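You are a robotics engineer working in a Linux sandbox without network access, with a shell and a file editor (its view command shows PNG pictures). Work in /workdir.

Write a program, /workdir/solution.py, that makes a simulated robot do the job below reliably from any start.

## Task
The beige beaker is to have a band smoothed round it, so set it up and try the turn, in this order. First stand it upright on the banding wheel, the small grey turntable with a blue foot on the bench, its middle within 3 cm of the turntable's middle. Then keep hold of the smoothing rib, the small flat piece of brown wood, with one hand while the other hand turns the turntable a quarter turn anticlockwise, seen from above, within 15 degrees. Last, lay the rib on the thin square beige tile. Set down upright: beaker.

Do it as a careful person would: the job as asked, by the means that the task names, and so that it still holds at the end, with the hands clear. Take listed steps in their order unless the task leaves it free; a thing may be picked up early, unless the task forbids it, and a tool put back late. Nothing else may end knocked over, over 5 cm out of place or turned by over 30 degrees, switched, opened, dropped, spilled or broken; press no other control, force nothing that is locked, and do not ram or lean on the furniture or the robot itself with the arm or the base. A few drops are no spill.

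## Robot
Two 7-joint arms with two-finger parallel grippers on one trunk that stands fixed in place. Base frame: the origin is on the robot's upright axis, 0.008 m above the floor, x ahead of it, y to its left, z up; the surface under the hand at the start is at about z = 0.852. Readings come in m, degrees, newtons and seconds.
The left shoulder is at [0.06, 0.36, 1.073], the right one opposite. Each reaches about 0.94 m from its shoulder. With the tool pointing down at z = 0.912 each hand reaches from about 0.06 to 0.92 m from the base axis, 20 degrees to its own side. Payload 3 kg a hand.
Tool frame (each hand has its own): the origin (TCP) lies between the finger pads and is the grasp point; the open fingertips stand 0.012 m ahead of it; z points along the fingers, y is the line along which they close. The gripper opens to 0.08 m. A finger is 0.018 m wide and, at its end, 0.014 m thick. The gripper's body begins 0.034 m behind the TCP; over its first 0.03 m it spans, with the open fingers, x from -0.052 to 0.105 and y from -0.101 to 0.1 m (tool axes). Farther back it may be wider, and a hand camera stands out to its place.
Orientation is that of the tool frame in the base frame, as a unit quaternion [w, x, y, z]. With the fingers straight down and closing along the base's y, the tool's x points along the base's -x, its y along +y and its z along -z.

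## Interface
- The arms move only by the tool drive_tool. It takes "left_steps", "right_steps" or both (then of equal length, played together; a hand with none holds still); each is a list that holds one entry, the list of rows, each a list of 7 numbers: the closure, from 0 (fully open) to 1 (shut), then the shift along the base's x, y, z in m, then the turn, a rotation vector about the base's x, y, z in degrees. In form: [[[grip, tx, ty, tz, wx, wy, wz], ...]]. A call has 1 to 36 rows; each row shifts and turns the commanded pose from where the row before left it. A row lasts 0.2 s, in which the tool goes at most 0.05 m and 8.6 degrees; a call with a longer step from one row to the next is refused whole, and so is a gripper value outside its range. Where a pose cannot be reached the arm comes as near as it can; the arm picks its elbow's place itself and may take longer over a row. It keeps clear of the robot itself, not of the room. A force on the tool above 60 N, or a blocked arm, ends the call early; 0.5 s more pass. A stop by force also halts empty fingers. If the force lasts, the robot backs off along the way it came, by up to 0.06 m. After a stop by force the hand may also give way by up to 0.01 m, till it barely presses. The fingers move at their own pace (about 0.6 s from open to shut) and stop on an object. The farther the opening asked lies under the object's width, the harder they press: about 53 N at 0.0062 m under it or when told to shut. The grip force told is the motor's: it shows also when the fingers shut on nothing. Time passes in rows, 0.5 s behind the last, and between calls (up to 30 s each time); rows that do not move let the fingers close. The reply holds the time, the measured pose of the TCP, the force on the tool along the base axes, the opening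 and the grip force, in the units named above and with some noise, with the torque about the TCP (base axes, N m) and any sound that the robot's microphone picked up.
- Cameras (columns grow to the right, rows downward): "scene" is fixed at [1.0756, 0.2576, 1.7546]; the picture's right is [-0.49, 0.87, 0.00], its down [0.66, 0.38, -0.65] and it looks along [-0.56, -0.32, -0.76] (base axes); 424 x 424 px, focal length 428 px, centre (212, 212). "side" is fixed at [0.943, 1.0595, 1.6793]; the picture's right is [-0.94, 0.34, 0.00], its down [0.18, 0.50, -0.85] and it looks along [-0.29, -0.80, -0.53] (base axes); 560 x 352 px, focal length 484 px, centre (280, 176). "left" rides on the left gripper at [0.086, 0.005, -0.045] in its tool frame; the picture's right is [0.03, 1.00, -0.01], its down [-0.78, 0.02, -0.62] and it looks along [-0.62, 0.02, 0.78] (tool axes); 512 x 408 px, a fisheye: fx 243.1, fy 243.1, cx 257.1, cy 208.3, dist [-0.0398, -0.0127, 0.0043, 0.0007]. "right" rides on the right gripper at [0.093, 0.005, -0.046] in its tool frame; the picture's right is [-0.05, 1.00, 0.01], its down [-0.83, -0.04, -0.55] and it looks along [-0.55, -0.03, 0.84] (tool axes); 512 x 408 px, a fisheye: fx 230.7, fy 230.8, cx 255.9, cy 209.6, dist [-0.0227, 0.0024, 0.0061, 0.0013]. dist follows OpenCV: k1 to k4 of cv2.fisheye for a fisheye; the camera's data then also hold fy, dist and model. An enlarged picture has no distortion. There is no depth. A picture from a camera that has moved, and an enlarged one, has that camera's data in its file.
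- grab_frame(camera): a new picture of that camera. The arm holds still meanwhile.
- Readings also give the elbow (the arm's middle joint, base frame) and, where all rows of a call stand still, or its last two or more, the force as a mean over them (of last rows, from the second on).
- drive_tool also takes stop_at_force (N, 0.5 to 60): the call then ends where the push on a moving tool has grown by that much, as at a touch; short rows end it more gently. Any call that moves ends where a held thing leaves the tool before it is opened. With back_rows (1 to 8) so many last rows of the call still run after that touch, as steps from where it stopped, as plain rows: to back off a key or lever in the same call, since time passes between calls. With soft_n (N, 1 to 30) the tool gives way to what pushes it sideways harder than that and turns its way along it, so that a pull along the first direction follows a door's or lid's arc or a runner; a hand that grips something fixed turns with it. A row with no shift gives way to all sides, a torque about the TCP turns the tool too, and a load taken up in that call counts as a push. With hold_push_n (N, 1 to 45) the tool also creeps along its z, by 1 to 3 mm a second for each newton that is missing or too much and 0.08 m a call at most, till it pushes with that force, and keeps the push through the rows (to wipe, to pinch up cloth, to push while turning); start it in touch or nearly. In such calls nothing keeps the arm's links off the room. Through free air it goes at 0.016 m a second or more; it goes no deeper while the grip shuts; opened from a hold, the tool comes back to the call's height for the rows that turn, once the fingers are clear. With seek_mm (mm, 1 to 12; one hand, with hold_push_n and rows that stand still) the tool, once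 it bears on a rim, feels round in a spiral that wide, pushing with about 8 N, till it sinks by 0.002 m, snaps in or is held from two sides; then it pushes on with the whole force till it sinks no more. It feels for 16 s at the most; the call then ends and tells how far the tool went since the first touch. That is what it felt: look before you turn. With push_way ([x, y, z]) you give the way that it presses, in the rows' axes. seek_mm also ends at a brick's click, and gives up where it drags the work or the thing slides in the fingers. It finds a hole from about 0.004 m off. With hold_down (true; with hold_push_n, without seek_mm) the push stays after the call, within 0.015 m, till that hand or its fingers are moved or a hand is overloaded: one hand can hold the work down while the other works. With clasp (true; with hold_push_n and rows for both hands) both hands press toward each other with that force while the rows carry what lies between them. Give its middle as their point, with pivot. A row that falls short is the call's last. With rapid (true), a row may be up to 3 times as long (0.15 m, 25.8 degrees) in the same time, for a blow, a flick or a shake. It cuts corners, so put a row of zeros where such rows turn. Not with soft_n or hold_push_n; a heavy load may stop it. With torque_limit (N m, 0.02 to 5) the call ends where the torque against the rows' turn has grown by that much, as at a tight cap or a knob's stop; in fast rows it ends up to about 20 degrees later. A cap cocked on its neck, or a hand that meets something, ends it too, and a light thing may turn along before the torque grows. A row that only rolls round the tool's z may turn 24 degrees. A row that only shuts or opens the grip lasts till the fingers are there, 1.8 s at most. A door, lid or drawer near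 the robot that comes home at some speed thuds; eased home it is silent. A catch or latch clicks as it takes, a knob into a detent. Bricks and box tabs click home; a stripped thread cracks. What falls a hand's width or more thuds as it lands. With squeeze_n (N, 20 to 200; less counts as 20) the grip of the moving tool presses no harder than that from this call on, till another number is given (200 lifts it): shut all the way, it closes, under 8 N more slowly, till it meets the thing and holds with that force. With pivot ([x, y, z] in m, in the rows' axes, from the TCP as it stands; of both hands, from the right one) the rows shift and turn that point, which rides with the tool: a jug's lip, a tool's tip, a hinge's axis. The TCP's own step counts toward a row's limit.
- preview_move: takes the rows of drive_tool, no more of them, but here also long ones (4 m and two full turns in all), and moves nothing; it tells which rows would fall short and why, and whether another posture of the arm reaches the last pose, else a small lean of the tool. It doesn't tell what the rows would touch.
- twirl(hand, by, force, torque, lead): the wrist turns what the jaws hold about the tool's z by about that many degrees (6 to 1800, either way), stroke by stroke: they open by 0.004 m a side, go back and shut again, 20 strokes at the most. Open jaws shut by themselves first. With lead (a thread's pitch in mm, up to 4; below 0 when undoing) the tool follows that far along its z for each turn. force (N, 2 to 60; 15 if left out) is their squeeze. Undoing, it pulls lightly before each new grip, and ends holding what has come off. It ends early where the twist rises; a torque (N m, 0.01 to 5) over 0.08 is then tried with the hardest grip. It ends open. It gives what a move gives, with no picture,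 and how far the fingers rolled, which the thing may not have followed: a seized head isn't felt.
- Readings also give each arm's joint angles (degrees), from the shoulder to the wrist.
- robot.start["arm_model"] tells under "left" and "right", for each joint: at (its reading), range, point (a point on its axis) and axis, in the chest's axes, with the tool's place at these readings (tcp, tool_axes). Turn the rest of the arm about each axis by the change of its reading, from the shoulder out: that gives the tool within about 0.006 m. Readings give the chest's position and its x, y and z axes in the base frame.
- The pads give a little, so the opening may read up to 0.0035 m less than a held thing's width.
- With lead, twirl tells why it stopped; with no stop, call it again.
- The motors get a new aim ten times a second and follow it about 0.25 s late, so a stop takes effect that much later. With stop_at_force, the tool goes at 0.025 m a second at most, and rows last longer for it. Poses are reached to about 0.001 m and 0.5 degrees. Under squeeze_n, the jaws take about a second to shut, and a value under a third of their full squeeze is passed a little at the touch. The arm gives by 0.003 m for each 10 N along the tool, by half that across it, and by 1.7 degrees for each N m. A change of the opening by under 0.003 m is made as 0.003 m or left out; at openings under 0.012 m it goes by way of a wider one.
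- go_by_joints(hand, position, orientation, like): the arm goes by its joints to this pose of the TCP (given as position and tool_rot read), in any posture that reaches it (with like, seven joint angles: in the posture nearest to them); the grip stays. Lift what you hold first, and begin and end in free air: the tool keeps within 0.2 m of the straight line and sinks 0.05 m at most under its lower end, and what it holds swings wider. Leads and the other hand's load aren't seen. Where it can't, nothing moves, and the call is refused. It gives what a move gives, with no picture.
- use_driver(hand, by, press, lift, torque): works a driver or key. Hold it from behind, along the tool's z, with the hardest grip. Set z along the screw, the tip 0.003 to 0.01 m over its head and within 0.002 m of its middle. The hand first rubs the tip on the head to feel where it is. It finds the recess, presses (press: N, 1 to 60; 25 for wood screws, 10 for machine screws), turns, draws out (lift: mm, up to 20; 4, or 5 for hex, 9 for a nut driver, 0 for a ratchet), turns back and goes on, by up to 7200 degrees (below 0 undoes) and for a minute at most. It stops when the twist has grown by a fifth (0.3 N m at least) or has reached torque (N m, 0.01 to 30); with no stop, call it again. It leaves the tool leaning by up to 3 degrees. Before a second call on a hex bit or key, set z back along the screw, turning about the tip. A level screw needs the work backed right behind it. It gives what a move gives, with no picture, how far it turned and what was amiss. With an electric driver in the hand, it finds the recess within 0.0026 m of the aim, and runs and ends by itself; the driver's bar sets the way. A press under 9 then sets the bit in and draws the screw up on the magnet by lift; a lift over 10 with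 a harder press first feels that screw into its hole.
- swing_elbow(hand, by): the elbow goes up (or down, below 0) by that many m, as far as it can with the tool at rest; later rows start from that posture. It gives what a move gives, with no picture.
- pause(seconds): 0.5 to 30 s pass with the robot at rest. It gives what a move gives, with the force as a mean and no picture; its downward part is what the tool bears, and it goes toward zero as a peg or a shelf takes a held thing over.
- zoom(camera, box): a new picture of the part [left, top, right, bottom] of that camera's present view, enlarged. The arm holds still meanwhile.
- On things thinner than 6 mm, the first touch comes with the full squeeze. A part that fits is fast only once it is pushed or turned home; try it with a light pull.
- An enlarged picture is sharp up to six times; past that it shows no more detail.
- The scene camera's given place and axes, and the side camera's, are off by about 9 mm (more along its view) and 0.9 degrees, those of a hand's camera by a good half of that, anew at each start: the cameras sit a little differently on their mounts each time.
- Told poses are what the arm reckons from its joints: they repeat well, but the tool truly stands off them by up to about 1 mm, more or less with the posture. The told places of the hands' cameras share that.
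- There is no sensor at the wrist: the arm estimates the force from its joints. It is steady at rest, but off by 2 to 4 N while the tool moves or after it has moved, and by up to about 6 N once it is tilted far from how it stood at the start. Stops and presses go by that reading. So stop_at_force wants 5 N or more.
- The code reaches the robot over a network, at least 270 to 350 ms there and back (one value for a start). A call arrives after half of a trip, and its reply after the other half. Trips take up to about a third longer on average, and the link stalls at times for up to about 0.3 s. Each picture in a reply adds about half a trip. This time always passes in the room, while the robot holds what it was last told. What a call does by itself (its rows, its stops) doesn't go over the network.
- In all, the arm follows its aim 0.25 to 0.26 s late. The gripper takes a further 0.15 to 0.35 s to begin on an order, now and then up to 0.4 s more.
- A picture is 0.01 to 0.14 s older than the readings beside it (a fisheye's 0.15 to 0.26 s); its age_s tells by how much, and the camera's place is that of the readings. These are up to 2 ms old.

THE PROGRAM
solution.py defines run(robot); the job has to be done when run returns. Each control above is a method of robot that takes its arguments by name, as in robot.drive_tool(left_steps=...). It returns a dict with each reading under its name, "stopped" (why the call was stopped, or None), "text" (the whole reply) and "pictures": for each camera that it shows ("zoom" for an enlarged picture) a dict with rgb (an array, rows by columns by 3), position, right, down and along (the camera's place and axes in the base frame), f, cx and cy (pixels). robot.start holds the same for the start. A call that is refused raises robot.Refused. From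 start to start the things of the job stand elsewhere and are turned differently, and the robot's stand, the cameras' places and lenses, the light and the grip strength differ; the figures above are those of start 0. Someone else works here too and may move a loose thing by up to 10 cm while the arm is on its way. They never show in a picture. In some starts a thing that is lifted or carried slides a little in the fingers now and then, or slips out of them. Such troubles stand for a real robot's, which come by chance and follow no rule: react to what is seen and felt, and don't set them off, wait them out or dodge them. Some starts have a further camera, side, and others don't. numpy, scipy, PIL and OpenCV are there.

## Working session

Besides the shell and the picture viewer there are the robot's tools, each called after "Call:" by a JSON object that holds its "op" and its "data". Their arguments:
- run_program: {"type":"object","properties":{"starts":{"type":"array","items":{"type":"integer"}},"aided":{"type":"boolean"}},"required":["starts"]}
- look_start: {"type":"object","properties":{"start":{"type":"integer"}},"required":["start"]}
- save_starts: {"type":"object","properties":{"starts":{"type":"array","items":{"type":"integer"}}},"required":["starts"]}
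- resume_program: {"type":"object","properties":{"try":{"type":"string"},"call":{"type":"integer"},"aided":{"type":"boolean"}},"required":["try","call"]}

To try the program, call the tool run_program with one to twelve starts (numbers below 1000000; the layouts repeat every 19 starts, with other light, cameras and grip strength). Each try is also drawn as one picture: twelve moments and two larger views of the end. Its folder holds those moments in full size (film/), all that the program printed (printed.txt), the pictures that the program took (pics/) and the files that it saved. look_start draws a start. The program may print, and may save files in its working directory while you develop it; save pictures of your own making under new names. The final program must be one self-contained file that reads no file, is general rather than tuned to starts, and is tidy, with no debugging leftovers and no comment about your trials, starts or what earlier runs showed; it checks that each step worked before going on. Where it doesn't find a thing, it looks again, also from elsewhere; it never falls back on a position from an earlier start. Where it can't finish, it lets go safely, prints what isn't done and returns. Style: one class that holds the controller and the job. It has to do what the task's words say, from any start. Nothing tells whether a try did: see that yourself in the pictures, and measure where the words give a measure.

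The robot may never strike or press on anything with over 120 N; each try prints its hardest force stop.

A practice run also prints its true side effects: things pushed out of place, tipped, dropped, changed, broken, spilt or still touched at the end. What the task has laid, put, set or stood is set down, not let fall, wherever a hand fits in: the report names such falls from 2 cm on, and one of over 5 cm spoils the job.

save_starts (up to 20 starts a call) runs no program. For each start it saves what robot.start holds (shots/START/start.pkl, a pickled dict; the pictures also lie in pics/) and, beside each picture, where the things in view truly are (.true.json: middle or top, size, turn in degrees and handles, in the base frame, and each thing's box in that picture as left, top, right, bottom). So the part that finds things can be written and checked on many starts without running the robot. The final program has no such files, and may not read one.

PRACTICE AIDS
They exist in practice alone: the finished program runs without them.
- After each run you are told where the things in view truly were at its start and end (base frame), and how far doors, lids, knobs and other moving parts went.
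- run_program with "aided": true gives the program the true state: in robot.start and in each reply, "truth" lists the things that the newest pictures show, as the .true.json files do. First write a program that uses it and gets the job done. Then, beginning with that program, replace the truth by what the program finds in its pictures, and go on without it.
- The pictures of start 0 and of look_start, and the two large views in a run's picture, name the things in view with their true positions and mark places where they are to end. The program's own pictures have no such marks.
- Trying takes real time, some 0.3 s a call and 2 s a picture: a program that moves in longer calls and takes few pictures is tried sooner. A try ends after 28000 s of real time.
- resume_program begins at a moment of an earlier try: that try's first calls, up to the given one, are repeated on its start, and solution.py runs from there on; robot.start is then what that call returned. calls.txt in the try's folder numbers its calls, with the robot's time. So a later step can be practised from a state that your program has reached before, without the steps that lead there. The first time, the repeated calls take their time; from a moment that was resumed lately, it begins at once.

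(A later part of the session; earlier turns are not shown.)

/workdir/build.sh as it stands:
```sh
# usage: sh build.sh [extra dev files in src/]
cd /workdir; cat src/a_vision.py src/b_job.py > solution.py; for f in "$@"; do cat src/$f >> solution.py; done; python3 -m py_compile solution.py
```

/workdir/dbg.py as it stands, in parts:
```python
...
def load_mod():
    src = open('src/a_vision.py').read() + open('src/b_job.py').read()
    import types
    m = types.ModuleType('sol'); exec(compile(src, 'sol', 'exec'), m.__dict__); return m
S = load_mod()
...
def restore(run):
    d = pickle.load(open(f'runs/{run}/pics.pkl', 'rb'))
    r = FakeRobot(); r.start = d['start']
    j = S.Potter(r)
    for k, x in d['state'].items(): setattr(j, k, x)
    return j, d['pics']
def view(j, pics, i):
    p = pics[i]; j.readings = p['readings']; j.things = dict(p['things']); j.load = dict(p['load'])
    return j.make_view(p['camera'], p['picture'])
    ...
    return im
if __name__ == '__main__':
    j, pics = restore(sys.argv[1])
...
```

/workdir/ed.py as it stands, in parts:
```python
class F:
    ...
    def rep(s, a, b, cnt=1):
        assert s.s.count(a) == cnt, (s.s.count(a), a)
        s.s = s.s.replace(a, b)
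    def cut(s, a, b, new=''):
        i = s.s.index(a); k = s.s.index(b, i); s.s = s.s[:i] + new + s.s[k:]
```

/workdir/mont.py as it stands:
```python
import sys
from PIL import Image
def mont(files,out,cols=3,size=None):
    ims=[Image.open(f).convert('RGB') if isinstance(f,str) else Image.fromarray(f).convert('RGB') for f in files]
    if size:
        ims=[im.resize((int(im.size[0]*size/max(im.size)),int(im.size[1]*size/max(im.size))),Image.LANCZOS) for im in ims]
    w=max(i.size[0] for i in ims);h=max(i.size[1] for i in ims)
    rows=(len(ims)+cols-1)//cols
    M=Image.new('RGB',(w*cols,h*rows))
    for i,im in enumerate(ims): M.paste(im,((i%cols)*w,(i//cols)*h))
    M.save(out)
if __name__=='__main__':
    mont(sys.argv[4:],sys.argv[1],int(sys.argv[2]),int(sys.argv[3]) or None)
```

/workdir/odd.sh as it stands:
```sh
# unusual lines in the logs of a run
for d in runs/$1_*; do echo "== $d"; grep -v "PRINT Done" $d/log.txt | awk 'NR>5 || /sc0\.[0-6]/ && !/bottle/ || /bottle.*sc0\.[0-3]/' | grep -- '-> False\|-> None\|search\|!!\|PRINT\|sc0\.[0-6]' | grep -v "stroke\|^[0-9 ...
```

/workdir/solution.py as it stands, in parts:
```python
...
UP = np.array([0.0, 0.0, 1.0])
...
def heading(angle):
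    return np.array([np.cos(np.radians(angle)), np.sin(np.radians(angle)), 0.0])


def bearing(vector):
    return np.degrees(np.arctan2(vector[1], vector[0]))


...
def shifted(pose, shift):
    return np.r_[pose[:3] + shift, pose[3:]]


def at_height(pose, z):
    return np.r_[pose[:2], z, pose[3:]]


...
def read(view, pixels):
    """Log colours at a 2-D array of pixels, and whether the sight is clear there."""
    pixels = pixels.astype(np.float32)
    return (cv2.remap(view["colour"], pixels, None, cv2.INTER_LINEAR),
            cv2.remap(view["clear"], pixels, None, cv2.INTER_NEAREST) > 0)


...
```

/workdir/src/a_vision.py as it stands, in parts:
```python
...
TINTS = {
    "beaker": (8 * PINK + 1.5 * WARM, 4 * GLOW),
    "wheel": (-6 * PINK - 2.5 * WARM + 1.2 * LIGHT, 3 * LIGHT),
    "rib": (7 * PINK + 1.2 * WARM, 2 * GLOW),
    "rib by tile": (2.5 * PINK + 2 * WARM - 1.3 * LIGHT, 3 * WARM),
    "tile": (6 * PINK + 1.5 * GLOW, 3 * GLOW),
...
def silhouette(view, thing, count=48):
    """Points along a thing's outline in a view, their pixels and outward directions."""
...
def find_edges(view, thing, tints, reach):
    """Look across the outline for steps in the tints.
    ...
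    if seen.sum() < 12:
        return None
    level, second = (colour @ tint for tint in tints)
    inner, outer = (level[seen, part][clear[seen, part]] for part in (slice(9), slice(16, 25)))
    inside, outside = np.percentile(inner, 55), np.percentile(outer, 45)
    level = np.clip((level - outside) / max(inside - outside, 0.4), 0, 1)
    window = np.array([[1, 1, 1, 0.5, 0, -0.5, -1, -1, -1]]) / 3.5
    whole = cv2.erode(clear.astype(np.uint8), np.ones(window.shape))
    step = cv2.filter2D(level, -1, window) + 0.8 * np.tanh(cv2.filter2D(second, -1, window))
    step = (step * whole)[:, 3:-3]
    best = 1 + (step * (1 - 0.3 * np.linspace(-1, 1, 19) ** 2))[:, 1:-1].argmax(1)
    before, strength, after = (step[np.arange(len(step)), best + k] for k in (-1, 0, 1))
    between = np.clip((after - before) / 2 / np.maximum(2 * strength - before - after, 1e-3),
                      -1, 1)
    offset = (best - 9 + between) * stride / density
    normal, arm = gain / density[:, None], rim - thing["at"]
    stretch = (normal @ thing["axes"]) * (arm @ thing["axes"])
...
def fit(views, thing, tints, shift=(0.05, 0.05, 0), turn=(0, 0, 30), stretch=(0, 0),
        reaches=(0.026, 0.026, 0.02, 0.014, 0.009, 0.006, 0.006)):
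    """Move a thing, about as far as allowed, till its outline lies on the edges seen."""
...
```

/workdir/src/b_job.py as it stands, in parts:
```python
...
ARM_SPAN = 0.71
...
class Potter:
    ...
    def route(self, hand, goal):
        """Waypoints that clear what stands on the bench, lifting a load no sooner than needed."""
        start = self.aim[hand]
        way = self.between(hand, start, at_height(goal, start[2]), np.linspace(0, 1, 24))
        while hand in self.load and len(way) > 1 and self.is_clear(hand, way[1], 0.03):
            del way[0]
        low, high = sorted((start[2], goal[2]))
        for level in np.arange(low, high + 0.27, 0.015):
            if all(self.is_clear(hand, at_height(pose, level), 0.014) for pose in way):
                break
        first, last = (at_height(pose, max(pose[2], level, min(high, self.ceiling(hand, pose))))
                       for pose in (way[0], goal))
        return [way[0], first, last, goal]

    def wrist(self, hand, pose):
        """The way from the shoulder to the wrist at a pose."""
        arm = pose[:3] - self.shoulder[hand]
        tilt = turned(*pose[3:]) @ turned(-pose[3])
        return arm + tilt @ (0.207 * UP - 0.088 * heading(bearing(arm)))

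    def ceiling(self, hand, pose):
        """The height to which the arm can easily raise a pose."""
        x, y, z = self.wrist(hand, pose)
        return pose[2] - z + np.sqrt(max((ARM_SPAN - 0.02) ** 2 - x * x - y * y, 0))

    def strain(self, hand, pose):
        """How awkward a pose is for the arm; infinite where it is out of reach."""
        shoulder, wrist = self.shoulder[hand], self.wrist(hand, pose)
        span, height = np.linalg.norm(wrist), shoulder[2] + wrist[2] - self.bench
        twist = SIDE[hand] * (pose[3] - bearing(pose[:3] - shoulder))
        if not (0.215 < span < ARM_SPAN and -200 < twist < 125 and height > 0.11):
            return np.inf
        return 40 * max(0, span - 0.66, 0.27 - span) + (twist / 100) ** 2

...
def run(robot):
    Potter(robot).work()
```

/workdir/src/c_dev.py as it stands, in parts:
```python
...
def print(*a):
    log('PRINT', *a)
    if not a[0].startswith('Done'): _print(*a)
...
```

```bash
cd /workdir && sh odd.sh 013 140 12
```

```text
== runs/013_start62
PRINT The beaker has left the right hand.
55 search beaker 0.1800 -> <beaker [0.501, -0.099, 0.914] yaw-26 lean0 s1.00 sc0.84> p10,11 TRUE d=[0, 1, 1] yaw-178.0 tilt0
PRINT The rib has left the left hand.
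156 search rib 0.1800 -> <rib [0.617, -0.08, 0.869] yaw177 lean0 s0.99 sc0.75> p19,20 TRUE d=[0, 1, -5] yaw177.0 tilt14
171  feel left [0.621 -0.082 0.864 -3 0 0] 0.0185 -> False [0.622 -0.083 0.888 -3 -0 -1]
175  confirm rib -> True <rib [0.622, -0.083, 0.869] yaw178 lean0 s1.00 sc0.69> p23 TRUE d=[5, -1, -5] yaw178.0 tilt13
184  feel left [0.596 -0.082 0.864 -2 0 0] 0.0185 -> False [0.597 -0.082 0.888 -2 -0 -1]
186  confirm rib -> True <rib [0.622, -0.084, 0.869] yaw179 lean0 s1.00 sc0.65> p24 TRUE d=[5, 0, -5] yaw180.0 tilt13
200 search rib 0.1800 -> <rib [0.601, -0.044, 0.874] yaw176 lean8 s0.97 sc0.90> p26,27 TRUE d=[-1, 0, 0] yaw176.0 tilt13
214  feel left [0.603 -0.045 0.865 -5 0 0] 0.0185 -> False [0.603 -0.045 0.888 -5 0 -1]
228  feel left [0.626 -0.045 0.865 -4 0 0] 0.0185 -> False [0.627 -0.046 0.888 -5 -0 -1]
245 search rib 0.1800 -> <rib [0.598, 0.004, 0.869] yaw176 lean0 s0.98 sc0.96> p33,34 TRUE d=[1, 0, 0] yaw176.0 tilt0
== runs/013_start64
PRINT The beaker has left the right hand.
57 search beaker 0.1800 -> <beaker [0.784, -0.073, 0.962] yaw26 lean0 s0.99 sc0.85> p10,11 TRUE d=[0, 1, -1] yaw26.0 tilt0
96  confirm rib -> False <rib [0.512, 0.147, 0.856] yaw-130 lean0 s0.98 sc0.86> p15 TRUE d=[26, 56, 1] yaw-130.0 tilt0
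96  search rib 0.1800 -> <rib [0.492, 0.105, 0.856] yaw-130 lean0 s0.99 sc0.75> p15,16 TRUE d=[22, 50, 1] yaw-130.0 tilt0
100  confirm rib -> False <rib [0.492, 0.105, 0.856] yaw-130 lean0 s0.99 sc0.75> p17 TRUE d=[22, 50, 1] yaw-130.0 tilt0
100  search rib 0.1800 -> <rib [0.469, 0.057, 0.856] yaw-131 lean0 s0.99 sc0.99> p17,18 TRUE d=[-1, 2, 1] yaw-130.0 tilt0
PRINT The rib has left the left hand.
     !! stopped in row 10 (left hand):the held thing left the tool; the commanded pose is now the measured one [0.470 0.285 0.907 76 0 0]
126 search rib 0.1800 -> <rib [0.479, 0.247, 0.856] yaw-109 lean0 s0.99 sc0.89> p21,22 TRUE d=[0, 1, 1] yaw-109.0 tilt0
PRINT The rib has left the left hand.
191 search rib 0.1800 -> <rib [0.499, 0.296, 0.856] yaw-115 lean0 s0.99 sc0.91> p27,28 TRUE d=[0, 1, 1] yaw-114.0 tilt0
== runs/013_start65
PRINT The beaker has left the right hand.
54 search beaker 0.1800 -> <beaker [0.561, -0.177, 0.898] yaw-150 lean85 s0.99 sc0.99> p10,11 TRUE d=[-1, 2, -2] yaw126.0 tilt85
54  choose right -> None
80  choose left -> None
164  confirm wheel -> True <wheel [0.815, -0.159, 0.925] yaw-68 lean0 s0.99 sc0.61> p19 TRUE d=[3, 0, 4] yaw-0.4 tilt
PRINT The rib has left the left hand.
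197 search rib 0.1800 -> <rib [0.521, 0.251, 0.867] yaw-27 lean0 s0.99 sc0.97> p21,22 TRUE d=[0, 0, -1] yaw-27.0 tilt0
== runs/013_start69
PRINT The beaker has left the right hand.
58 search beaker 0.1800 -> <beaker [0.673, -0.122, 0.906] yaw123 lean85 s1.00 sc0.71> p10,11 TRUE d=[-1, -1, 2] yaw32.0 tilt87
68  confirm beaker -> True <beaker [0.672, -0.12, 0.906] yaw124 lean85 s1.00 sc0.64> p12 TRUE d=[-2, 1, 2] yaw32.0 tilt87
PRINT The rib has left the left hand.
 !! left hand out of reach, approached as far as the arm can:row 4 (row 4: the arm is stretched; short by 0.035 m and 0.0 degrees) [0.647 -0
166 search rib 0.1800 -> <rib [0.647, -0.142, 0.875] yaw141 lean0 s1.00 sc0.89> p19,20 TRUE d=[0, 0, 1] yaw141.0 tilt0
== runs/013_start70
PRINT The beaker has left the right hand.
60 search beaker 0.1800 -> <beaker [0.661, -0.091, 0.894] yaw174 lean85 s1.00 sc0.97> p10,11 TRUE d=[1, -1, 0] yaw-92.0 tilt85
60  choose right -> None
60  choose left -> None
117  confirm wheel -> True <wheel [0.786, -0.241, 0.921] yaw8 lean0 s1.00 sc0.68> p15 TRUE d=[0, -1, 6] yaw0.7 tilt
189  confirm wheel -> True <wheel [0.788, -0.24, 0.921] yaw10 lean0 s0.99 sc0.60> p22 TRUE d=[2, 0, 6] yaw0.2 tilt
212 choose left -> None
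212  choose left -> None
     !! right hand out of reach, approached as far as the arm can:row 3 (row 3: the arm is stretched; short by 0.021 m and 0.0 degrees) [0.7
     !! right hand out of reach, approached as far as the arm can:row 2 (row 2: the arm is stretched; short by 0.023 m and 0.0 degrees) [0.7
     !! right hand out of reach, approached as far as the arm can:row 2 (row 2: the arm is stretched; short by 0.016 m and 0.0 degrees) [0.7
272  confirm beaker -> True <beaker [0.785, -0.237, 0.97] yaw19 lean0 s1.00 sc0.54> p28 TRUE d=[-1, 2, 0] yaw-79.0 tilt0
== runs/013_start71
PRINT The beaker has left the right hand.
58 search beaker 0.1800 -> <beaker [0.708, -0.293, 0.969] yaw20 lean0 s1.00 sc0.99> p10,11 TRUE d=[1, 1, -1] yaw-93.0 tilt0
PRINT The rib has left the left hand.
169 search rib 0.1800 -> <rib [0.562, -0.046, 0.863] yaw-26 lean0 s1.00 sc0.95> p21,22 TRUE d=[-1, 1, 1] yaw-26.0 tilt0
188  confirm tile -> False <tile [0.534, -0.256, 0.865] yaw72 lean0 s0.99 sc0.90> p24 TRUE d=[38, -48, 0] yaw-109.0 tilt0
188  search tile 0.1800 -> <tile [0.497, -0.207, 0.865] yaw71 lean0 s0.98 sc1.00> p24,25 TRUE d=[1, 1, 0] yaw-109.0 tilt0
```

```bash
cd /workdir && cat > /tmp/e3.py <<'E'
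import sys; sys.path.insert(0, '/workdir')
from ed import F
with F('b_job.py') as f:
    f.rep('''        first, last = (at_height(pose, max(pose[2], level, min(high, self.ceiling(hand, pose))))
                       for pose in (way[0], goal))
        return [way[0], first, last, goal]
''', '''        return [way[0], *(self.raised(hand, pose, level, high) for pose in (way[0], goal)), goal]
''')
    f.cut("    def ceiling(self, hand, pose):", "    def strain(self", '''    def raised(self, hand, pose, needed, wanted):
        """A pose raised towards a wanted height, and drawn in if the needed one is out of reach."""
        x, y, z = self.wrist(hand, pose)
        headroom = np.sqrt(max((ARM_SPAN - 0.02) ** 2 - x * x - y * y, 0)) - z
        rise = max(0, needed - pose[2], min(wanted - pose[2], headroom))
        excess = np.hypot(x, y) - np.sqrt(max(ARM_SPAN ** 2 - (z + rise) ** 2, 0))
        return shifted(pose, rise * UP - max(excess, 0) * heading(bearing((x, y))))

''')
E
python3 /tmp/e3.py && sh build.sh && awk 'length > 100 {print FILENAME": "FNR": "length}' solution.py; python3 -m pyflakes solution.py 2>&1 | head; python3 - <<'E'
import re, ast
s = open('/workdir/solution.py').read()
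t = ast.parse(s)
names = [n.name for n in ast.walk(t) if isinstance(n, ast.FunctionDef)] + [x.id for n in t.body if isinstance(n, ast.Assign) for x in n.targets]
print('unused:', [n for n in names if len(re.findall(r'\b'+n+r'\b', s)) < 2])
print([l for l in s.split('\n') if '#' in l])
print(re.findall(r'.*(?:truth|open\(|pickle|trial|start \d).*', s))
E
sh build.sh c_dev.py
```

```text
solution.py: 1153: 101
solution.py: 1243: 101
python3.13: No module named pyflakes
unused: ['run', '__init__']
['# ---------------------------------------------------------------- geometry', '# ---------------------------------------------------------------- things', "# Weights on log red, green and blue. PINK and GLOW are blind to the bench's browns and greys.", '# A main and a second tint, each about 1 higher on the thing than around it.', "# A patch that stands out by this much in a thing's tint is something else.", '# ---------------------------------------------------------------- cameras', '# ---------------------------------------------------------------- finding things', "# ---------------------------------------------------------------- the robot's shape", '# ---------------------------------------------------------------- controller and job', '    # -- moving', '    # -- planning', '    # -- looking', '    # -- taking and putting', '    # -- the wheel', '    # -- the job']
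[]
```

Call:
{"op": "run_program", "data": {"starts": [89,77,78,79,80,81,82,85,86,108,90,83]}}

```text
start 89: the program ran to its end; ended at 180 s after 75 calls; force stops 0; side effects: none; picture: runs/014_start89/film.png
truly, at the start (base frame, m): biscuit beaker middle [0.386, 0.133, 0.907], turned -65.0 degrees; banding wheel top [0.786, -0.241, 0.922], turned -99.0 degrees; wooden rib middle [0.52, 0.209, 0.862], turned -121.0 degrees; banding wheel top middle [0.786, -0.241, 0.915], turned to -0.0 degrees (shut 0.0, open 360.0); large biscuit tile middle [0.8, -0.079, 0.865], turned 169.0 degrees; wooden paddle middle [0.727, 0.136, 0.867], turned 9.0 degrees; slim clay bottle middle [0.885, 0.322, 0.989]; round throwing sponge middle [0.912, -0.055, 0.873]
truly, at the end (base frame, m): biscuit beaker middle [0.783, -0.241, 0.97], turned -4.0 degrees; banding wheel top [0.786, -0.241, 0.922], turned -8.0 degrees; wooden rib middle [0.779, -0.067, 0.873], turned 90.0 degrees; banding wheel top middle [0.786, -0.241, 0.915], turned to 90.1 degrees (shut 0.0, open 360.0); large biscuit tile middle [0.789, -0.079, 0.865], turned 169.0 degrees; grey clay ball middle [0.689, 0.667, 0.889]
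truly, parts that move: banding wheel top turns from 0 (shut) to 360 (open) degrees: -0 at the start, -0 to 90.5 on the way, 90.1 at the end; tile drawer slides from 0 (shut) to 320 (open) mm: 38.2 at the start, 38.2 to 38.2 on the way, 38.2 at the end; stamp drawer slides from 0 (shut) to 320 (open) mm: 0 at the start, 0 to 0 on the way, 0 at the end
The rib has left the left hand.

start 77: the program ran to its end; ended at 159 s after 59 calls; force stops 0; side effects: none; picture: runs/014_start77/film.png
truly, at the start (base frame, m): biscuit beaker middle [0.354, 0.005, 0.909], turned -31.0 degrees; banding wheel top [0.777, -0.201, 0.925], turned -82.0 degrees; wooden rib middle [0.541, 0.346, 0.864], turned -149.0 degrees; banding wheel top middle [0.777, -0.201, 0.917], turned to -0.0 degrees (shut 0.0, open 360.0); large biscuit tile middle [0.593, -0.076, 0.867], turned -93.0 degrees; banding wheel middle [0.777, -0.201, 0.882], turned -82.0 degrees; wooden paddle middle [0.702, 0.152, 0.869], turned -37.0 degrees
truly, at the end (base frame, m): biscuit beaker middle [0.777, -0.2, 0.972], turned 16.0 degrees; banding wheel top [0.777, -0.201, 0.925], turned 9.0 degrees; wooden rib middle [0.595, -0.08, 0.875], turned 136.0 degrees; banding wheel top middle [0.777, -0.201, 0.917], turned to 90.8 degrees (shut 0.0, open 360.0); large biscuit tile middle [0.593, -0.077, 0.867], turned -93.0 degrees; grey clay ball middle [0.672, 0.714, 0.891]
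truly, parts that move: banding wheel top turns from 0 (shut) to 360 (open) degrees: -0 at the start, -0.2 to 91.2 on the way, 90.8 at the end; stamp drawer slides from 0 (shut) to 320 (open) mm: 51.5 at the start, 51.5 to 51.5 on the way, 51.5 at the end

start 78: the program ran to its end; ended at 159 s after 64 calls; force stops 0; side effects: none; picture: runs/014_start78/film.png
truly, at the start (base frame, m): biscuit beaker middle [0.337, 0.193, 0.906], turned -135.0 degrees; banding wheel top [0.783, -0.083, 0.921], turned -95.0 degrees; wooden rib middle [0.406, 0.328, 0.861], turned -15.0 degrees; banding wheel top middle [0.783, -0.083, 0.914], turned to -0.0 degrees (shut 0.0, open 360.0); large biscuit tile middle [0.509, -0.069, 0.863], turned 113.0 degrees; wooden paddle middle [0.676, 0.236, 0.866], turned 16.0 degrees; slim clay bottle middle [0.826, 0.479, 0.987]; banding wheel middle [0.783, -0.083, 0.879], turned -95.0 degrees
truly, at the end (base frame, m): biscuit beaker middle [0.782, -0.084, 0.969], turned -28.0 degrees; banding wheel top [0.783, -0.083, 0.921], turned -4.0 degrees; wooden rib middle [0.509, -0.07, 0.872], turned -44.0 degrees; banding wheel top middle [0.783, -0.083, 0.914], turned to 91.3 degrees (shut 0.0, open 360.0); large biscuit tile middle [0.509, -0.069, 0.863], turned 113.0 degrees; grey clay ball middle [0.595, 0.801, 0.888]
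truly, parts that move: banding wheel top turns from 0 (shut) to 360 (open) degrees: -0 at the start, -1 to 91.6 on the way, 91.3 at the end; tile drawer slides from 0 (shut) to 320 (open) mm: 0 at the start, 0 to 0 on the way, 0 at the end

start 79: the program ran to its end; ended at 160 s after 64 calls; force stops 0; side effects: none; picture: runs/014_start79/film.png
truly, at the start (base frame, m): biscuit beaker middle [0.297, -0.252, 0.9], turned -131.0 degrees; banding wheel top [0.73, -0.235, 0.916], turned -84.0 degrees; wooden rib middle [0.525, 0.331, 0.856], turned -116.0 degrees; banding wheel top middle [0.73, -0.235, 0.908], turned to -0.0 degrees (shut 0.0, open 360.0); large biscuit tile middle [0.54, -0.123, 0.858], turned -21.0 degrees; wooden paddle middle [0.765, 0.102, 0.861], turned 29.0 degrees; slim clay bottle middle [0.835, 0.331, 0.982]
truly, at the end (base frame, m): biscuit beaker middle [0.728, -0.231, 0.964], turned 9.0 degrees; banding wheel top [0.73, -0.235, 0.916], turned 8.0 degrees; wooden rib middle [0.543, -0.125, 0.867], turned 136.0 degrees; banding wheel top middle [0.73, -0.235, 0.908], turned to 92.1 degrees (shut 0.0, open 360.0); large biscuit tile middle [0.54, -0.123, 0.858], turned -21.0 degrees; grey clay ball middle [0.632, 0.672, 0.883]
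truly, parts that move: banding wheel top turns from 0 (shut) to 360 (open) degrees: -0 at the start, -0.5 to 92.5 on the way, 92.1 at the end

start 80: the program ran to its end; ended at 197 s after 86 calls; force stops 0; side effects: none; picture: runs/014_start80/film.png
truly, at the start (base frame, m): biscuit beaker middle [0.325, -0.029, 0.918], turned 0.0 degrees; banding wheel top [0.757, -0.139, 0.933], turned -79.0 degrees; wooden rib middle [0.554, -0.005, 0.873], turned -157.0 degrees; banding wheel top middle [0.757, -0.139, 0.925], turned to -0.0 degrees (shut 0.0, open 360.0); large biscuit tile middle [0.72, 0.035, 0.875], turned 171.0 degrees; wooden paddle middle [0.751, 0.226, 0.878], turned 24.0 degrees; slim clay bottle middle [0.839, 0.419, 0.999]; round throwing sponge middle [0.882, 0.043, 0.884]
truly, at the end (base frame, m): biscuit beaker middle [0.758, -0.138, 0.981], turned 47.0 degrees; banding wheel top [0.757, -0.139, 0.933], turned 12.0 degrees; wooden rib middle [0.72, 0.04, 0.884], turned 107.0 degrees; banding wheel top middle [0.757, -0.139, 0.925], turned to 91.1 degrees (shut 0.0, open 360.0); large biscuit tile middle [0.72, 0.035, 0.875], turned 171.0 degrees; grey clay ball middle [0.629, 0.755, 0.9]
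truly, parts that move: banding wheel top turns from 0 (shut) to 360 (open) degrees: -0 at the start, -1.3 to 91.5 on the way, 91.1 at the end; tile drawer slides from 0 (shut) to 320 (open) mm: 0 at the start, 0 to 0 on the way, 0 at the end
The rib has left the left hand.

start 81: the program ran to its end; ended at 155 s after 61 calls; force stops 0; side effects: none; picture: runs/014_start81/film.png
truly, at the start (base frame, m): biscuit beaker middle [0.354, -0.108, 0.913], turned -173.0 degrees; banding wheel top [0.785, -0.228, 0.929], turned -100.0 degrees; wooden rib middle [0.359, 0.335, 0.868], turned -159.0 degrees; banding wheel top middle [0.785, -0.228, 0.921], turned to -0.0 degrees (shut 0.0, open 360.0); large biscuit tile middle [0.62, -0.163, 0.871], turned -5.0 degrees; wooden paddle middle [0.807, 0.102, 0.873], turned 19.0 degrees; slim clay bottle middle [0.886, 0.331, 0.995]
truly, at the end (base frame, m): biscuit beaker middle [0.784, -0.232, 0.977], turned -101.0 degrees; banding wheel top [0.785, -0.228, 0.929], turned -8.0 degrees; wooden rib middle [0.612, -0.164, 0.88], turned 166.0 degrees; banding wheel top middle [0.785, -0.228, 0.921], turned to 91.3 degrees (shut 0.0, open 360.0); large biscuit tile middle [0.621, -0.164, 0.871], turned -5.0 degrees; grey clay ball middle [0.684, 0.673, 0.895]
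truly, parts that move: banding wheel top turns from 0 (shut) to 360 (open) degrees: -0 at the start, -2.4 to 91.4 on the way, 91.3 at the end; tile drawer slides from 0 (shut) to 320 (open) mm: 62.2 at the start, 62.2 to 62.2 on the way, 62.2 at the end; stamp drawer slides from 0 (shut) to 320 (open) mm: 0 at the start, 0 to 0 on the way, 0 at the end

start 82: the program ran to its end; ended at 150 s after 59 calls; force stops 0; side effects: none; picture: runs/014_start82/film.png
truly, at the start (base frame, m): biscuit beaker middle [0.425, 0.021, 0.912], turned 31.0 degrees; banding wheel top [0.719, -0.306, 0.928], turned -74.0 degrees; wooden rib middle [0.529, 0.312, 0.867], turned -160.0 degrees; banding wheel top middle [0.719, -0.306, 0.92], turned to -0.0 degrees (shut 0.0, open 360.0); large biscuit tile middle [0.618, -0.136, 0.87], turned 166.0 degrees; banding wheel middle [0.719, -0.306, 0.885], turned -74.0 degrees
truly, at the end (base frame, m): biscuit beaker middle [0.72, -0.304, 0.975], turned 77.0 degrees; banding wheel top [0.719, -0.306, 0.928], turned 18.0 degrees; wooden rib middle [0.618, -0.134, 0.878], turned 136.0 degrees; banding wheel top middle [0.719, -0.306, 0.92], turned to 92.0 degrees (shut 0.0, open 360.0); large biscuit tile middle [0.618, -0.136, 0.87], turned 166.0 degrees
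truly, parts that move: banding wheel top turns from 0 (shut) to 360 (open) degrees: -0 at the start, -0.4 to 92.3 on the way, 92 at the end; tile drawer slides from 0 (shut) to 320 (open) mm: 0 at the start, 0 to 0 on the way, 0 at the end; stamp drawer slides from 0 (shut) to 320 (open) mm: 0 at the start, 0 to 0 on the way, 0 at the end

start 85: the program ran to its end; ended at 155 s after 59 calls; force stops 0; side effects: none; picture: runs/014_start85/film.png
truly, at the start (base frame, m): biscuit beaker middle [0.323, 0.171, 0.906], turned 132.0 degrees; banding wheel top [0.74, -0.143, 0.922], turned -79.0 degrees; wooden rib middle [0.561, 0.376, 0.861], turned -175.0 degrees; banding wheel top middle [0.74, -0.143, 0.914], turned to -0.0 degrees (shut 0.0, open 360.0); large biscuit tile middle [0.529, 0.0, 0.864], turned 112.0 degrees; slim clay bottle middle [0.844, 0.417, 0.988]; banding wheel middle [0.74, -0.143, 0.879], turned -79.0 degrees; wooden paddle middle [0.727, 0.15, 0.866], turned -73.0 degrees
truly, at the end (base frame, m): biscuit beaker middle [0.739, -0.141, 0.97], turned 176.0 degrees; banding wheel top [0.74, -0.143, 0.922], turned 11.0 degrees; wooden rib middle [0.528, 0.0, 0.872], turned 136.0 degrees; banding wheel top middle [0.74, -0.143, 0.914], turned to 90.4 degrees (shut 0.0, open 360.0); large biscuit tile middle [0.529, 0.0, 0.864], turned 112.0 degrees; grey clay ball middle [0.649, 0.762, 0.888]
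truly, parts that move: banding wheel top turns from 0 (shut) to 360 (open) degrees: -0 at the start, -0.5 to 90.6 on the way, 90.4 at the end

start 86: the program ran to its end; ended at 193 s after 68 calls; force stops 0; side effects: none; picture: runs/014_start86/film.png
truly, at the start (base frame, m): biscuit beaker middle [0.339, 0.117, 0.904], turned -75.0 degrees; banding wheel top [0.765, -0.137, 0.92], turned -76.0 degrees; wooden rib middle [0.646, 0.472, 0.86], turned -56.0 degrees; banding wheel top middle [0.765, -0.137, 0.912], turned to -0.0 degrees (shut 0.0, open 360.0); large biscuit tile middle [0.558, -0.132, 0.862], turned -39.0 degrees; banding wheel middle [0.765, -0.137, 0.878], turned -76.0 degrees; wooden paddle middle [0.69, 0.238, 0.865], turned 21.0 degrees
truly, at the end (base frame, m): biscuit beaker middle [0.759, -0.137, 0.968], turned -14.0 degrees; banding wheel top [0.765, -0.137, 0.92], turned 15.0 degrees; wooden rib middle [0.56, -0.131, 0.871], turned -30.0 degrees; banding wheel top middle [0.765, -0.137, 0.912], turned to 91.4 degrees (shut 0.0, open 360.0); large biscuit tile middle [0.558, -0.132, 0.862], turned -39.0 degrees
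truly, parts that move: banding wheel top turns from 0 (shut) to 360 (open) degrees: -0 at the start, -0.1 to 91.4 on the way, 91.4 at the end; tile drawer slides from 0 (shut) to 320 (open) mm: 0 at the start, 0 to 0 on the way, 0 at the end

start 108: the program ran to its end; ended at 201 s after 88 calls; force stops 0; side effects: none; picture: runs/014_start108/film.png
truly, at the start (base frame, m): biscuit beaker middle [0.386, 0.133, 0.907], turned -65.0 degrees; banding wheel top [0.786, -0.24, 0.922], turned -99.0 degrees; wooden rib middle [0.52, 0.209, 0.862], turned -121.0 degrees; banding wheel top middle [0.786, -0.24, 0.915], turned to -0.0 degrees (shut 0.0, open 360.0); large biscuit tile middle [0.8, -0.079, 0.865], turned 169.0 degrees; slim clay bottle middle [0.885, 0.322, 0.989]; wooden paddle middle [0.727, 0.136, 0.867], turned 9.0 degrees; banding wheel middle [0.786, -0.24, 0.88], turned -99.0 degrees
truly, at the end (base frame, m): biscuit beaker middle [0.783, -0.241, 0.97], turned -3.0 degrees; banding wheel top [0.786, -0.24, 0.922], turned -8.0 degrees; wooden rib middle [0.797, -0.075, 0.873], turned 122.0 degrees; banding wheel top middle [0.786, -0.24, 0.915], turned to 90.3 degrees (shut 0.0, open 360.0); large biscuit tile middle [0.8, -0.079, 0.865], turned 169.0 degrees; grey clay ball middle [0.689, 0.667, 0.889]
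truly, parts that move: banding wheel top turns from 0 (shut) to 360 (open) degrees: -0 at the start, -0.4 to 91.4 on the way, 90.3 at the end; tile drawer slides from 0 (shut) to 320 (open) mm: 38.2 at the start, 38.2 to 38.2 on the way, 38.2 at the end; stamp drawer slides from 0 (shut) to 320 (open) mm: 0 at the start, 0 to 0 on the way, 0 at the end
The rib has left the left hand.
The rib has left the right hand.

start 90: the program ran to its end; ended at 152 s after 60 calls; force stops 0; side effects: none; picture: runs/014_start90/film.png
truly, at the start (base frame, m): biscuit beaker middle [0.338, -0.217, 0.907], turned -109.0 degrees; banding wheel top [0.743, -0.318, 0.923], turned -88.0 degrees; wooden rib middle [0.387, 0.197, 0.862], turned 21.0 degrees; banding wheel top middle [0.743, -0.318, 0.915], turned to -0.0 degrees (shut 0.0, open 360.0); large biscuit tile middle [0.534, -0.257, 0.865], turned -108.0 degrees; wooden paddle middle [0.751, 0.011, 0.867], turned -28.0 degrees
truly, at the end (base frame, m): biscuit beaker middle [0.74, -0.317, 0.97], turned -6.0 degrees; banding wheel top [0.743, -0.318, 0.923], turned 2.0 degrees; wooden rib middle [0.534, -0.259, 0.873], turned -59.0 degrees; banding wheel top middle [0.743, -0.318, 0.915], turned to 89.8 degrees (shut 0.0, open 360.0); large biscuit tile middle [0.534, -0.257, 0.865], turned -108.0 degrees
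truly, parts that move: banding wheel top turns from 0 (shut) to 360 (open) degrees: -0 at the start, -0 to 90.5 on the way, 89.8 at the end; tile drawer slides from 0 (shut) to 320 (open) mm: 27.6 at the start, 27.6 to 27.6 on the way, 27.6 at the end; stamp drawer slides from 0 (shut) to 320 (open) mm: 0 at the start, 0 to 0 on the way, 0 at the end

start 83: the program ran to its end; ended at 161 s after 60 calls; force stops 0; side effects: none; picture: runs/014_start83/film.png
truly, at the start (base frame, m): biscuit beaker middle [0.366, 0.125, 0.9], turned -8.0 degrees; banding wheel top [0.794, -0.105, 0.915], turned -80.0 degrees; wooden rib middle [0.511, 0.145, 0.855], turned -130.0 degrees; banding wheel top middle [0.794, -0.105, 0.908], turned to -0.0 degrees (shut 0.0, open 360.0); large biscuit tile middle [0.726, 0.092, 0.858], turned 83.0 degrees; banding wheel middle [0.794, -0.105, 0.873], turned -80.0 degrees
truly, at the end (base frame, m): biscuit beaker middle [0.794, -0.107, 0.963], turned 95.0 degrees; banding wheel top [0.794, -0.105, 0.915], turned 10.0 degrees; wooden rib middle [0.725, 0.093, 0.866], turned 136.0 degrees; banding wheel top middle [0.794, -0.105, 0.908], turned to 90.5 degrees (shut 0.0, open 360.0); large biscuit tile middle [0.726, 0.092, 0.858], turned 83.0 degrees
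truly, parts that move: banding wheel top turns from 0 (shut) to 360 (open) degrees: -0 at the start, -0 to 90.5 on the way, 90.5 at the end; tile drawer slides from 0 (shut) to 320 (open) mm: 0 at the start, 0 to 0 on the way, 0 at the end
```

```bash
cd /workdir && sh odd.sh 014 140 10; for d in runs/014_*; do grep "confirm" $d/log.txt | tail -4 | grep -o 'sc[01]\.[0-9]*' | tr '\n' ' '; tail -1 $d/log.txt | cut -c1-70; done
```

```text
== runs/014_start108
120  choose left -> None
PRINT The rib has left the left hand.
     !! stopped in row 5 (left hand):the held thing left the tool; the commanded pose is now the measured one [0.477 0.192 0.915 37 0 -0]
126 search rib 0.1800 -> <rib [0.471, 0.227, 0.863] yaw-128 lean0 s0.98 sc0.91> p17,18,19 
PRINT The rib has left the right hand.
   !! stopped in row 4 (right hand):the held thing left the tool; the commanded pose is now the measured one [0.471 0.228 0.915 52 -0 0]
156 search rib 0.1800 -> <rib [0.477, 0.244, 0.863] yaw-107 lean0 s0.99 sc0.94> p21,22,23 
== runs/014_start77
== runs/014_start78
36  confirm beaker -> False <beaker [0.336, 0.193, 0.907] yaw30 lean0 s1.01 sc0.86> p10 
36  search beaker 0.1800 -> <beaker [0.332, 0.107, 0.907] yaw7 lean0 s1.00 sc0.90> p10,11,12 
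== runs/014_start79
35  confirm beaker -> False <beaker [0.297, -0.252, 0.899] yaw28 lean0 s1.01 sc0.89> p10 
35  search beaker 0.1800 -> <beaker [0.356, -0.271, 0.899] yaw-31 lean0 s1.01 sc0.97> p10,11,12 
== runs/014_start80
84  feel left [0.554 -0.005 0.869 23 0 0] 0.0185 -> False [0.554 -0.006 0.888 23 -0 0]
85  confirm rib -> False <rib [0.554, -0.005, 0.874] yaw-157 lean0 s0.99 sc0.98> p14 
85  search rib 0.1800 -> <rib [0.548, 0.05, 0.874] yaw-158 lean0 s0.98 sc0.89> p14,15,16 
PRINT The rib has left the left hand.
     !! stopped in row 5 (left hand):the held thing left the tool; the commanded pose is now the measured one [0.531 0.237 0.925 15 -0 0]
144 search rib 0.1800 -> <rib [0.497, 0.264, 0.874] yaw-149 lean0 s0.98 sc0.88> p21,22,23 
== runs/014_start81
93  confirm wheel -> False <wheel [0.786, -0.226, 0.927] yaw2 lean0 s1.01 sc0.92> p15 
93  search wheel 0.1800 -> <wheel [0.787, -0.228, 0.928] yaw12 lean0 s1.00 sc0.73> p15,16,17 
149 confirm rib -> True <rib [0.609, -0.163, 0.88] yaw164 lean0 s1.02 sc0.54> p22 
== runs/014_start82
12 search bottle -> <bottle [1.005, 0.316, 0.995] yaw2 lean0 s1.00 sc0.27> p0,1,2,3,4,5,6,7,8,9 
== runs/014_start83
== runs/014_start85
== runs/014_start86
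11 search beaker -> <beaker [0.336, 0.117, 0.904] yaw-56 lean0 s1.03 sc0.54> p0,1,2,3,4,5,6,7,8,9 
39 search wheel -> <wheel [0.765, -0.136, 0.918] yaw20 lean0 s1.00 sc0.89> p0,1,2,3,4,5,6,7,8,9,10,11,12,13,14,15 
39 search tile -> <tile [0.557, -0.131, 0.862] yaw51 lean0 s0.99 sc0.92> p0,1,2,3,4,5,6,7,8,9,10,11,12,13,14,15 
39 search beaker -> <beaker [0.337, 0.117, 0.904] yaw-39 lean0 s1.02 sc0.62> p0,1,2,3,4,5,6,7,8,9,10,11,12,13,14,15 
39 search rib -> <rib [0.645, 0.473, 0.86] yaw-56 lean0 s0.98 sc0.89> p0,1,2,3,4,5,6,7,8,9,10,11,12,13,14,15 
39 search bottle -> <bottle [0.891, 0.43, 0.987] yaw-4 lean0 s0.98 sc0.54> p0,1,2,3,4,5,6,7,8,9,10,11,12,13,14,15 
== runs/014_start89
119  choose left -> None
PRINT The rib has left the left hand.
     !! stopped in row 9 (left hand):the held thing left the tool; the commanded pose is now the measured one [0.489 0.110 0.915 7 -0 0]
126 search rib 0.1800 -> <rib [0.487, 0.147, 0.863] yaw-161 lean7 s0.99 sc0.94> p17,18,19 
== runs/014_start90
sc0.92 sc0.97 sc1.00 sc0.92 201 travel right [0.380 -0.600 1.190 -20 0 0] -> True [-35 -29  -2 130
sc0.90 sc1.00 sc1.00 sc0.86 159 travel right [0.380 -0.600 1.192 -20 0 0] -> True [-46 -30   7 130
sc0.97 sc0.87 sc1.00 sc0.83 159 travel right [0.380 -0.600 1.189 -20 0 0] -> True [-33 -29  -3 130
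sc1.00 sc1.00 sc1.00 sc0.92 160 travel right [0.380 -0.600 1.182 -20 0 0] -> True [-139   60  130 
sc1.00 sc0.92 sc1.00 sc0.85 197 travel right [0.380 -0.600 1.201 -20 0 0] -> True [-48 -29   8 128
sc1.00 sc0.92 sc1.00 sc0.54 154 travel right [0.380 -0.600 1.196 -20 0 0] -> True [-56 -30  15 129
sc1.00 sc0.92 sc1.00 sc0.79 150 travel right [0.380 -0.600 1.195 -20 0 0] -> True [-43 -29   5 130
sc1.00 sc0.95 sc1.00 sc0.90 161 travel right [0.380 -0.600 1.182 -20 0 0] -> True [-46 -29   7 131
sc0.97 sc0.95 sc1.00 sc0.96 155 travel right [0.380 -0.600 1.189 -20 0 0] -> True [-38 -29   1 130
sc1.00 sc0.95 sc1.00 sc0.92 192 travel right [0.380 -0.600 1.187 -20 0 0] -> True [-42 -29   4 131
sc0.90 sc1.00 sc1.00 sc0.90 180 travel right [0.380 -0.600 1.188 -20 0 0] -> True [-40 -29   2 131
sc1.00 sc0.90 sc1.00 sc0.83 151 travel right [0.380 -0.600 1.189 -20 0 0] -> True [-51 -30  12 130
```

```bash
cd /workdir && grep "travel right" runs/014_start79/log.txt | cut -c1-100; cat > t35.py <<'E'
from dbg import *
def crop(v, t, tints, size=250):
    rim, px, out = S.silhouette(v, t)
    e = S.find_edges(v, t, tints, 0.006)
    c = px.mean(0); w = int(max(np.ptp(px, axis=0)) * 1.5) + 6
    im = cv2.resize(cv2.getRectSubPix(np.ascontiguousarray(v['rgb']), (w, w), tuple(map(float, c))), (size, size), interpolation=cv2.INTER_CUBIC)
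    if e:
        off, st, noise, worth, _ = e
        print(v['camera'], len(off), 'near', (np.abs(off) < 1.8*noise).mean().round(2), 'strong', (st > .5).mean().round(2), 'worth', worth.sum().round())
        if len(off) == 48:
            for p, o, s, n in zip(px, off, st, noise):
                cv2.circle(im, tuple(((p - c) * size / w + size / 2).round().astype(int).tolist()), 2, (0, 0, 255) if s <= .5 else (255, 0, 0) if abs(o) > 1.8 * n else (0, 255, 0), -1)
    return im
ims = []
j, pics = restore('014_start86'); t = pics[16]['things']['beaker']
for i in range(10): ims.append(crop(view(j, pics, i), t, S.TINTS['beaker']))
for r, i in (('014_start81', 22), ('014_start81', 20), ('012_start62', 19), ('010_start43', 24), ('014_start82', 20)):
    j, pics = restore(r); t = pics[i+1]['things']['rib'] if i + 1 < len(pics) else j.things['rib']; ims.append(crop(view(j, pics, i), t, S.TINTS['rib by tile']))
mont(ims, '/tmp/m.png', 5, 250)
E
python3 t35.py
```

```text
35  travel right [0.333 -0.252 0.990 90 0 5] -> True [  7 -40  15 166  13  58 -79]
43  travel right [0.374 -0.240 0.990 -30 0 -5] -> True [-21 -40  45 158  27  59  30]
58  travel right [0.723 -0.199 1.021 15 0 -5] -> True [-24  37  51  88 -35  71  18]
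74   travel right [0.380 -0.600 1.182 -20 0 0] -> True [-68 -32  25 131  14  79 -30]
96  travel right [0.699 -0.241 1.069 11 0 0] -> True [-35  28  56  94 -25  71  15]
100  travel right [0.639 -0.210 0.958 -14 -19 0] -> True [-34  18  49 125 -44  33  62]
117  travel right [0.704 -0.241 1.069 10 0 0] -> True [-39  33  62  92 -31  73  18]
123 travel right [0.380 -0.600 1.182 -20 0 0] -> True [-80 -36  34 130  20  81 -35]
152  travel right [0.698 -0.241 1.069 11 0 0] -> True [-40  32  64  94 -30  72  18]
155 travel right [0.511 -0.138 1.069 26 0 0] -> True [-80  23 111 127 -24  63  18]
160 travel right [0.380 -0.600 1.182 -20 0 0] -> True [-139   60  130  128  -42   97   23]
scene 48 near 0.38 strong 0.58 worth 36.0
right 29 near 0.62 strong 0.69 worth 26.0
left 48 near 0.96 strong 1.0 worth 45.0
side 48 near 0.67 strong 0.31 worth 27.0
left 48 near 0.83 strong 0.94 worth 42.0
right 48 near 0.79 strong 0.83 worth 42.0
left 48 near 0.67 strong 0.94 worth 42.0
right 41 near 0.78 strong 0.66 worth 35.0
left 48 near 0.48 strong 0.79 worth 38.0
right 48 near 0.6 strong 0.62 worth 35.0
right 48 near 0.6 strong 0.9 worth 48.0
left 48 near 0.98 strong 0.9 worth 48.0
left 48 near 0.65 strong 0.9 worth 48.0
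left 48 near 0.73 strong 0.85 worth 48.0
right 48 near 1.0 strong 0.79 worth 48.0
```

View /tmp/m.png

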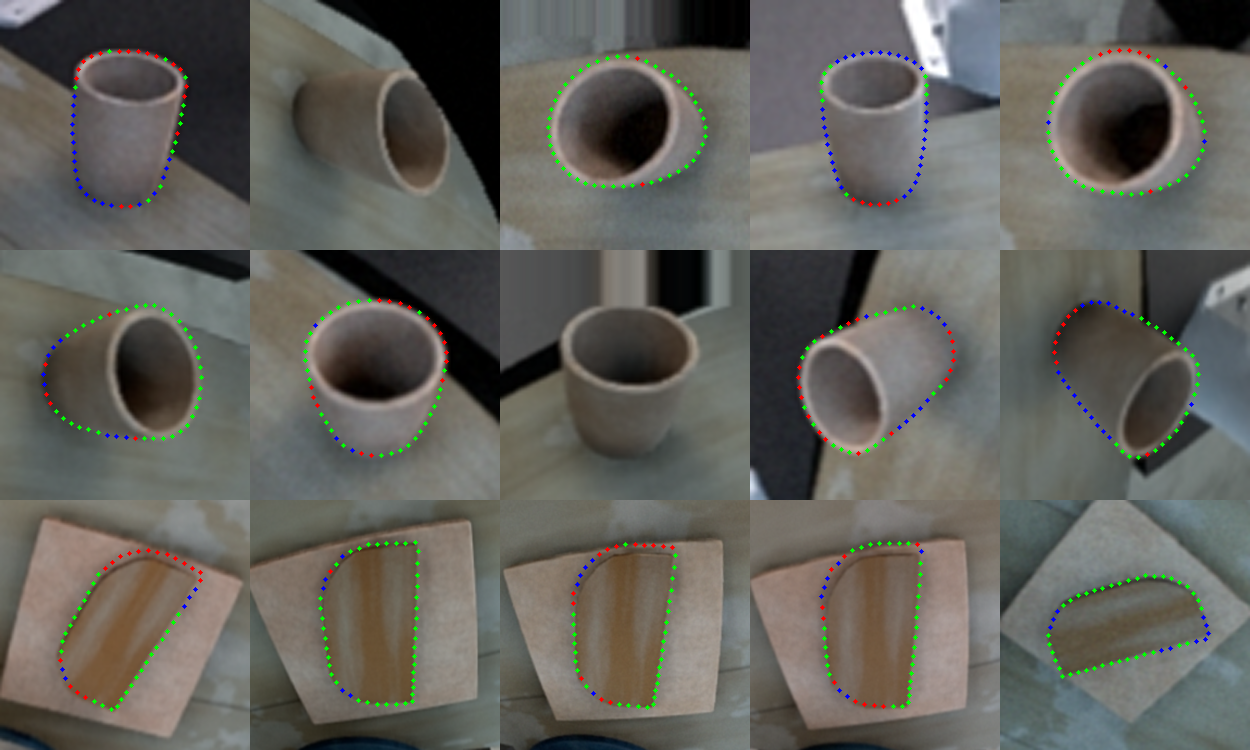

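```bash
cd /workdir && cat > t36.py <<'E'
# beaker score under tint variants
from dbg import *
import glob, sys, types, re
from multiprocessing import Pool
base = open('src/a_vision.py').read()
def mod(*reps):
    s = base
    for a, b in reps: assert a in s; s = s.replace(a, b)
    m = types.ModuleType('m'); exec(s, m.__dict__); return m
A = "0.8 * np.tanh(cv2.filter2D(second, -1, window))"
M0 = mod(); M1 = mod((A, "0.8 * np.tanh(cv2.filter2D(second, -1, window)).clip(-0.25)")); M2 = mod((A, "0.8 * np.tanh(cv2.filter2D(second, -1, window)).clip(0)"))
P, W, G, L = S.PINK, S.WARM, S.GLOW, S.LIGHT
V = {f'{n} {m}': (M, t) for n, t in dict(now=(8*P+1.5*W, 4*G), p10=(10*P+0.7*W, 4*G), p12=(12*P, 4*G), p10g2=(10*P+0.7*W, 2.5*G)).items() for m, M in (('', M0), ('c25', M1), ('c0', M2))}
def one(run):
    j, pics = restore(run[5:]); vs = [view(j, pics, i) for i, p in enumerate(pics) if i < 10 and not p['things']]
    t = next(p['things'] for p in pics if 'beaker' in p['things'])['beaker']
    fx = [v for v in vs if v['camera'] not in S.SIDE]; hs = vs[-6:]
    return {k: [M.fit(x, t, tt, reaches=(0.014,0.009,0.006,0.006))['score'] for x in [vs] + [[h] + fx for h in hs]] for k, (M, tt) in V.items()}
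if __name__ == '__main__':
    cv2.setNumThreads(0); R = Pool(4).map(one, sorted(sum((glob.glob(f'runs/{n}_*') for n in ('009','010','012','014')), [])))
    for k in V:
        a = np.array([r[k] for r in R]); print(f'{k:10s} all: min %.2f p10 %.2f med %.2f | best post: min %.2f | any post p5 %.2f med %.2f' % (*np.percentile(a[:,0],[0,10,50]), a[:,1:].max(1).min(), *np.percentile(a[:,1:],[5,50])))
E
time python3 t36.py
```

```text
now        all: min 0.54 p10 0.71 med 0.85 | best post: min 0.48 | any post p5 0.53 med 0.83
now c25    all: min 0.56 p10 0.71 med 0.85 | best post: min 0.52 | any post p5 0.53 med 0.83
now c0     all: min 0.59 p10 0.72 med 0.86 | best post: min 0.55 | any post p5 0.56 med 0.85
p10        all: min 0.60 p10 0.73 med 0.86 | best post: min 0.51 | any post p5 0.55 med 0.84
p10 c25    all: min 0.61 p10 0.73 med 0.87 | best post: min 0.53 | any post p5 0.55 med 0.84
p10 c0     all: min 0.64 p10 0.75 med 0.88 | best post: min 0.58 | any post p5 0.59 med 0.87
p12        all: min 0.63 p10 0.76 med 0.86 | best post: min 0.54 | any post p5 0.54 med 0.84
p12 c25    all: min 0.64 p10 0.77 med 0.87 | best post: min 0.59 | any post p5 0.56 med 0.84
p12 c0     all: min 0.66 p10 0.78 med 0.88 | best post: min 0.62 | any post p5 0.58 med 0.87
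p10g2      all: min 0.57 p10 0.72 med 0.85 | best post: min 0.47 | any post p5 0.52 med 0.83
p10g2 c25  all: min 0.58 p10 0.71 med 0.85 | best post: min 0.54 | any post p5 0.53 med 0.84
p10g2 c0   all: min 0.61 p10 0.72 med 0.86 | best post: min 0.58 | any post p5 0.56 med 0.86
real	0m20.126s
user	0m38.650s
sys	0m0.864s
```

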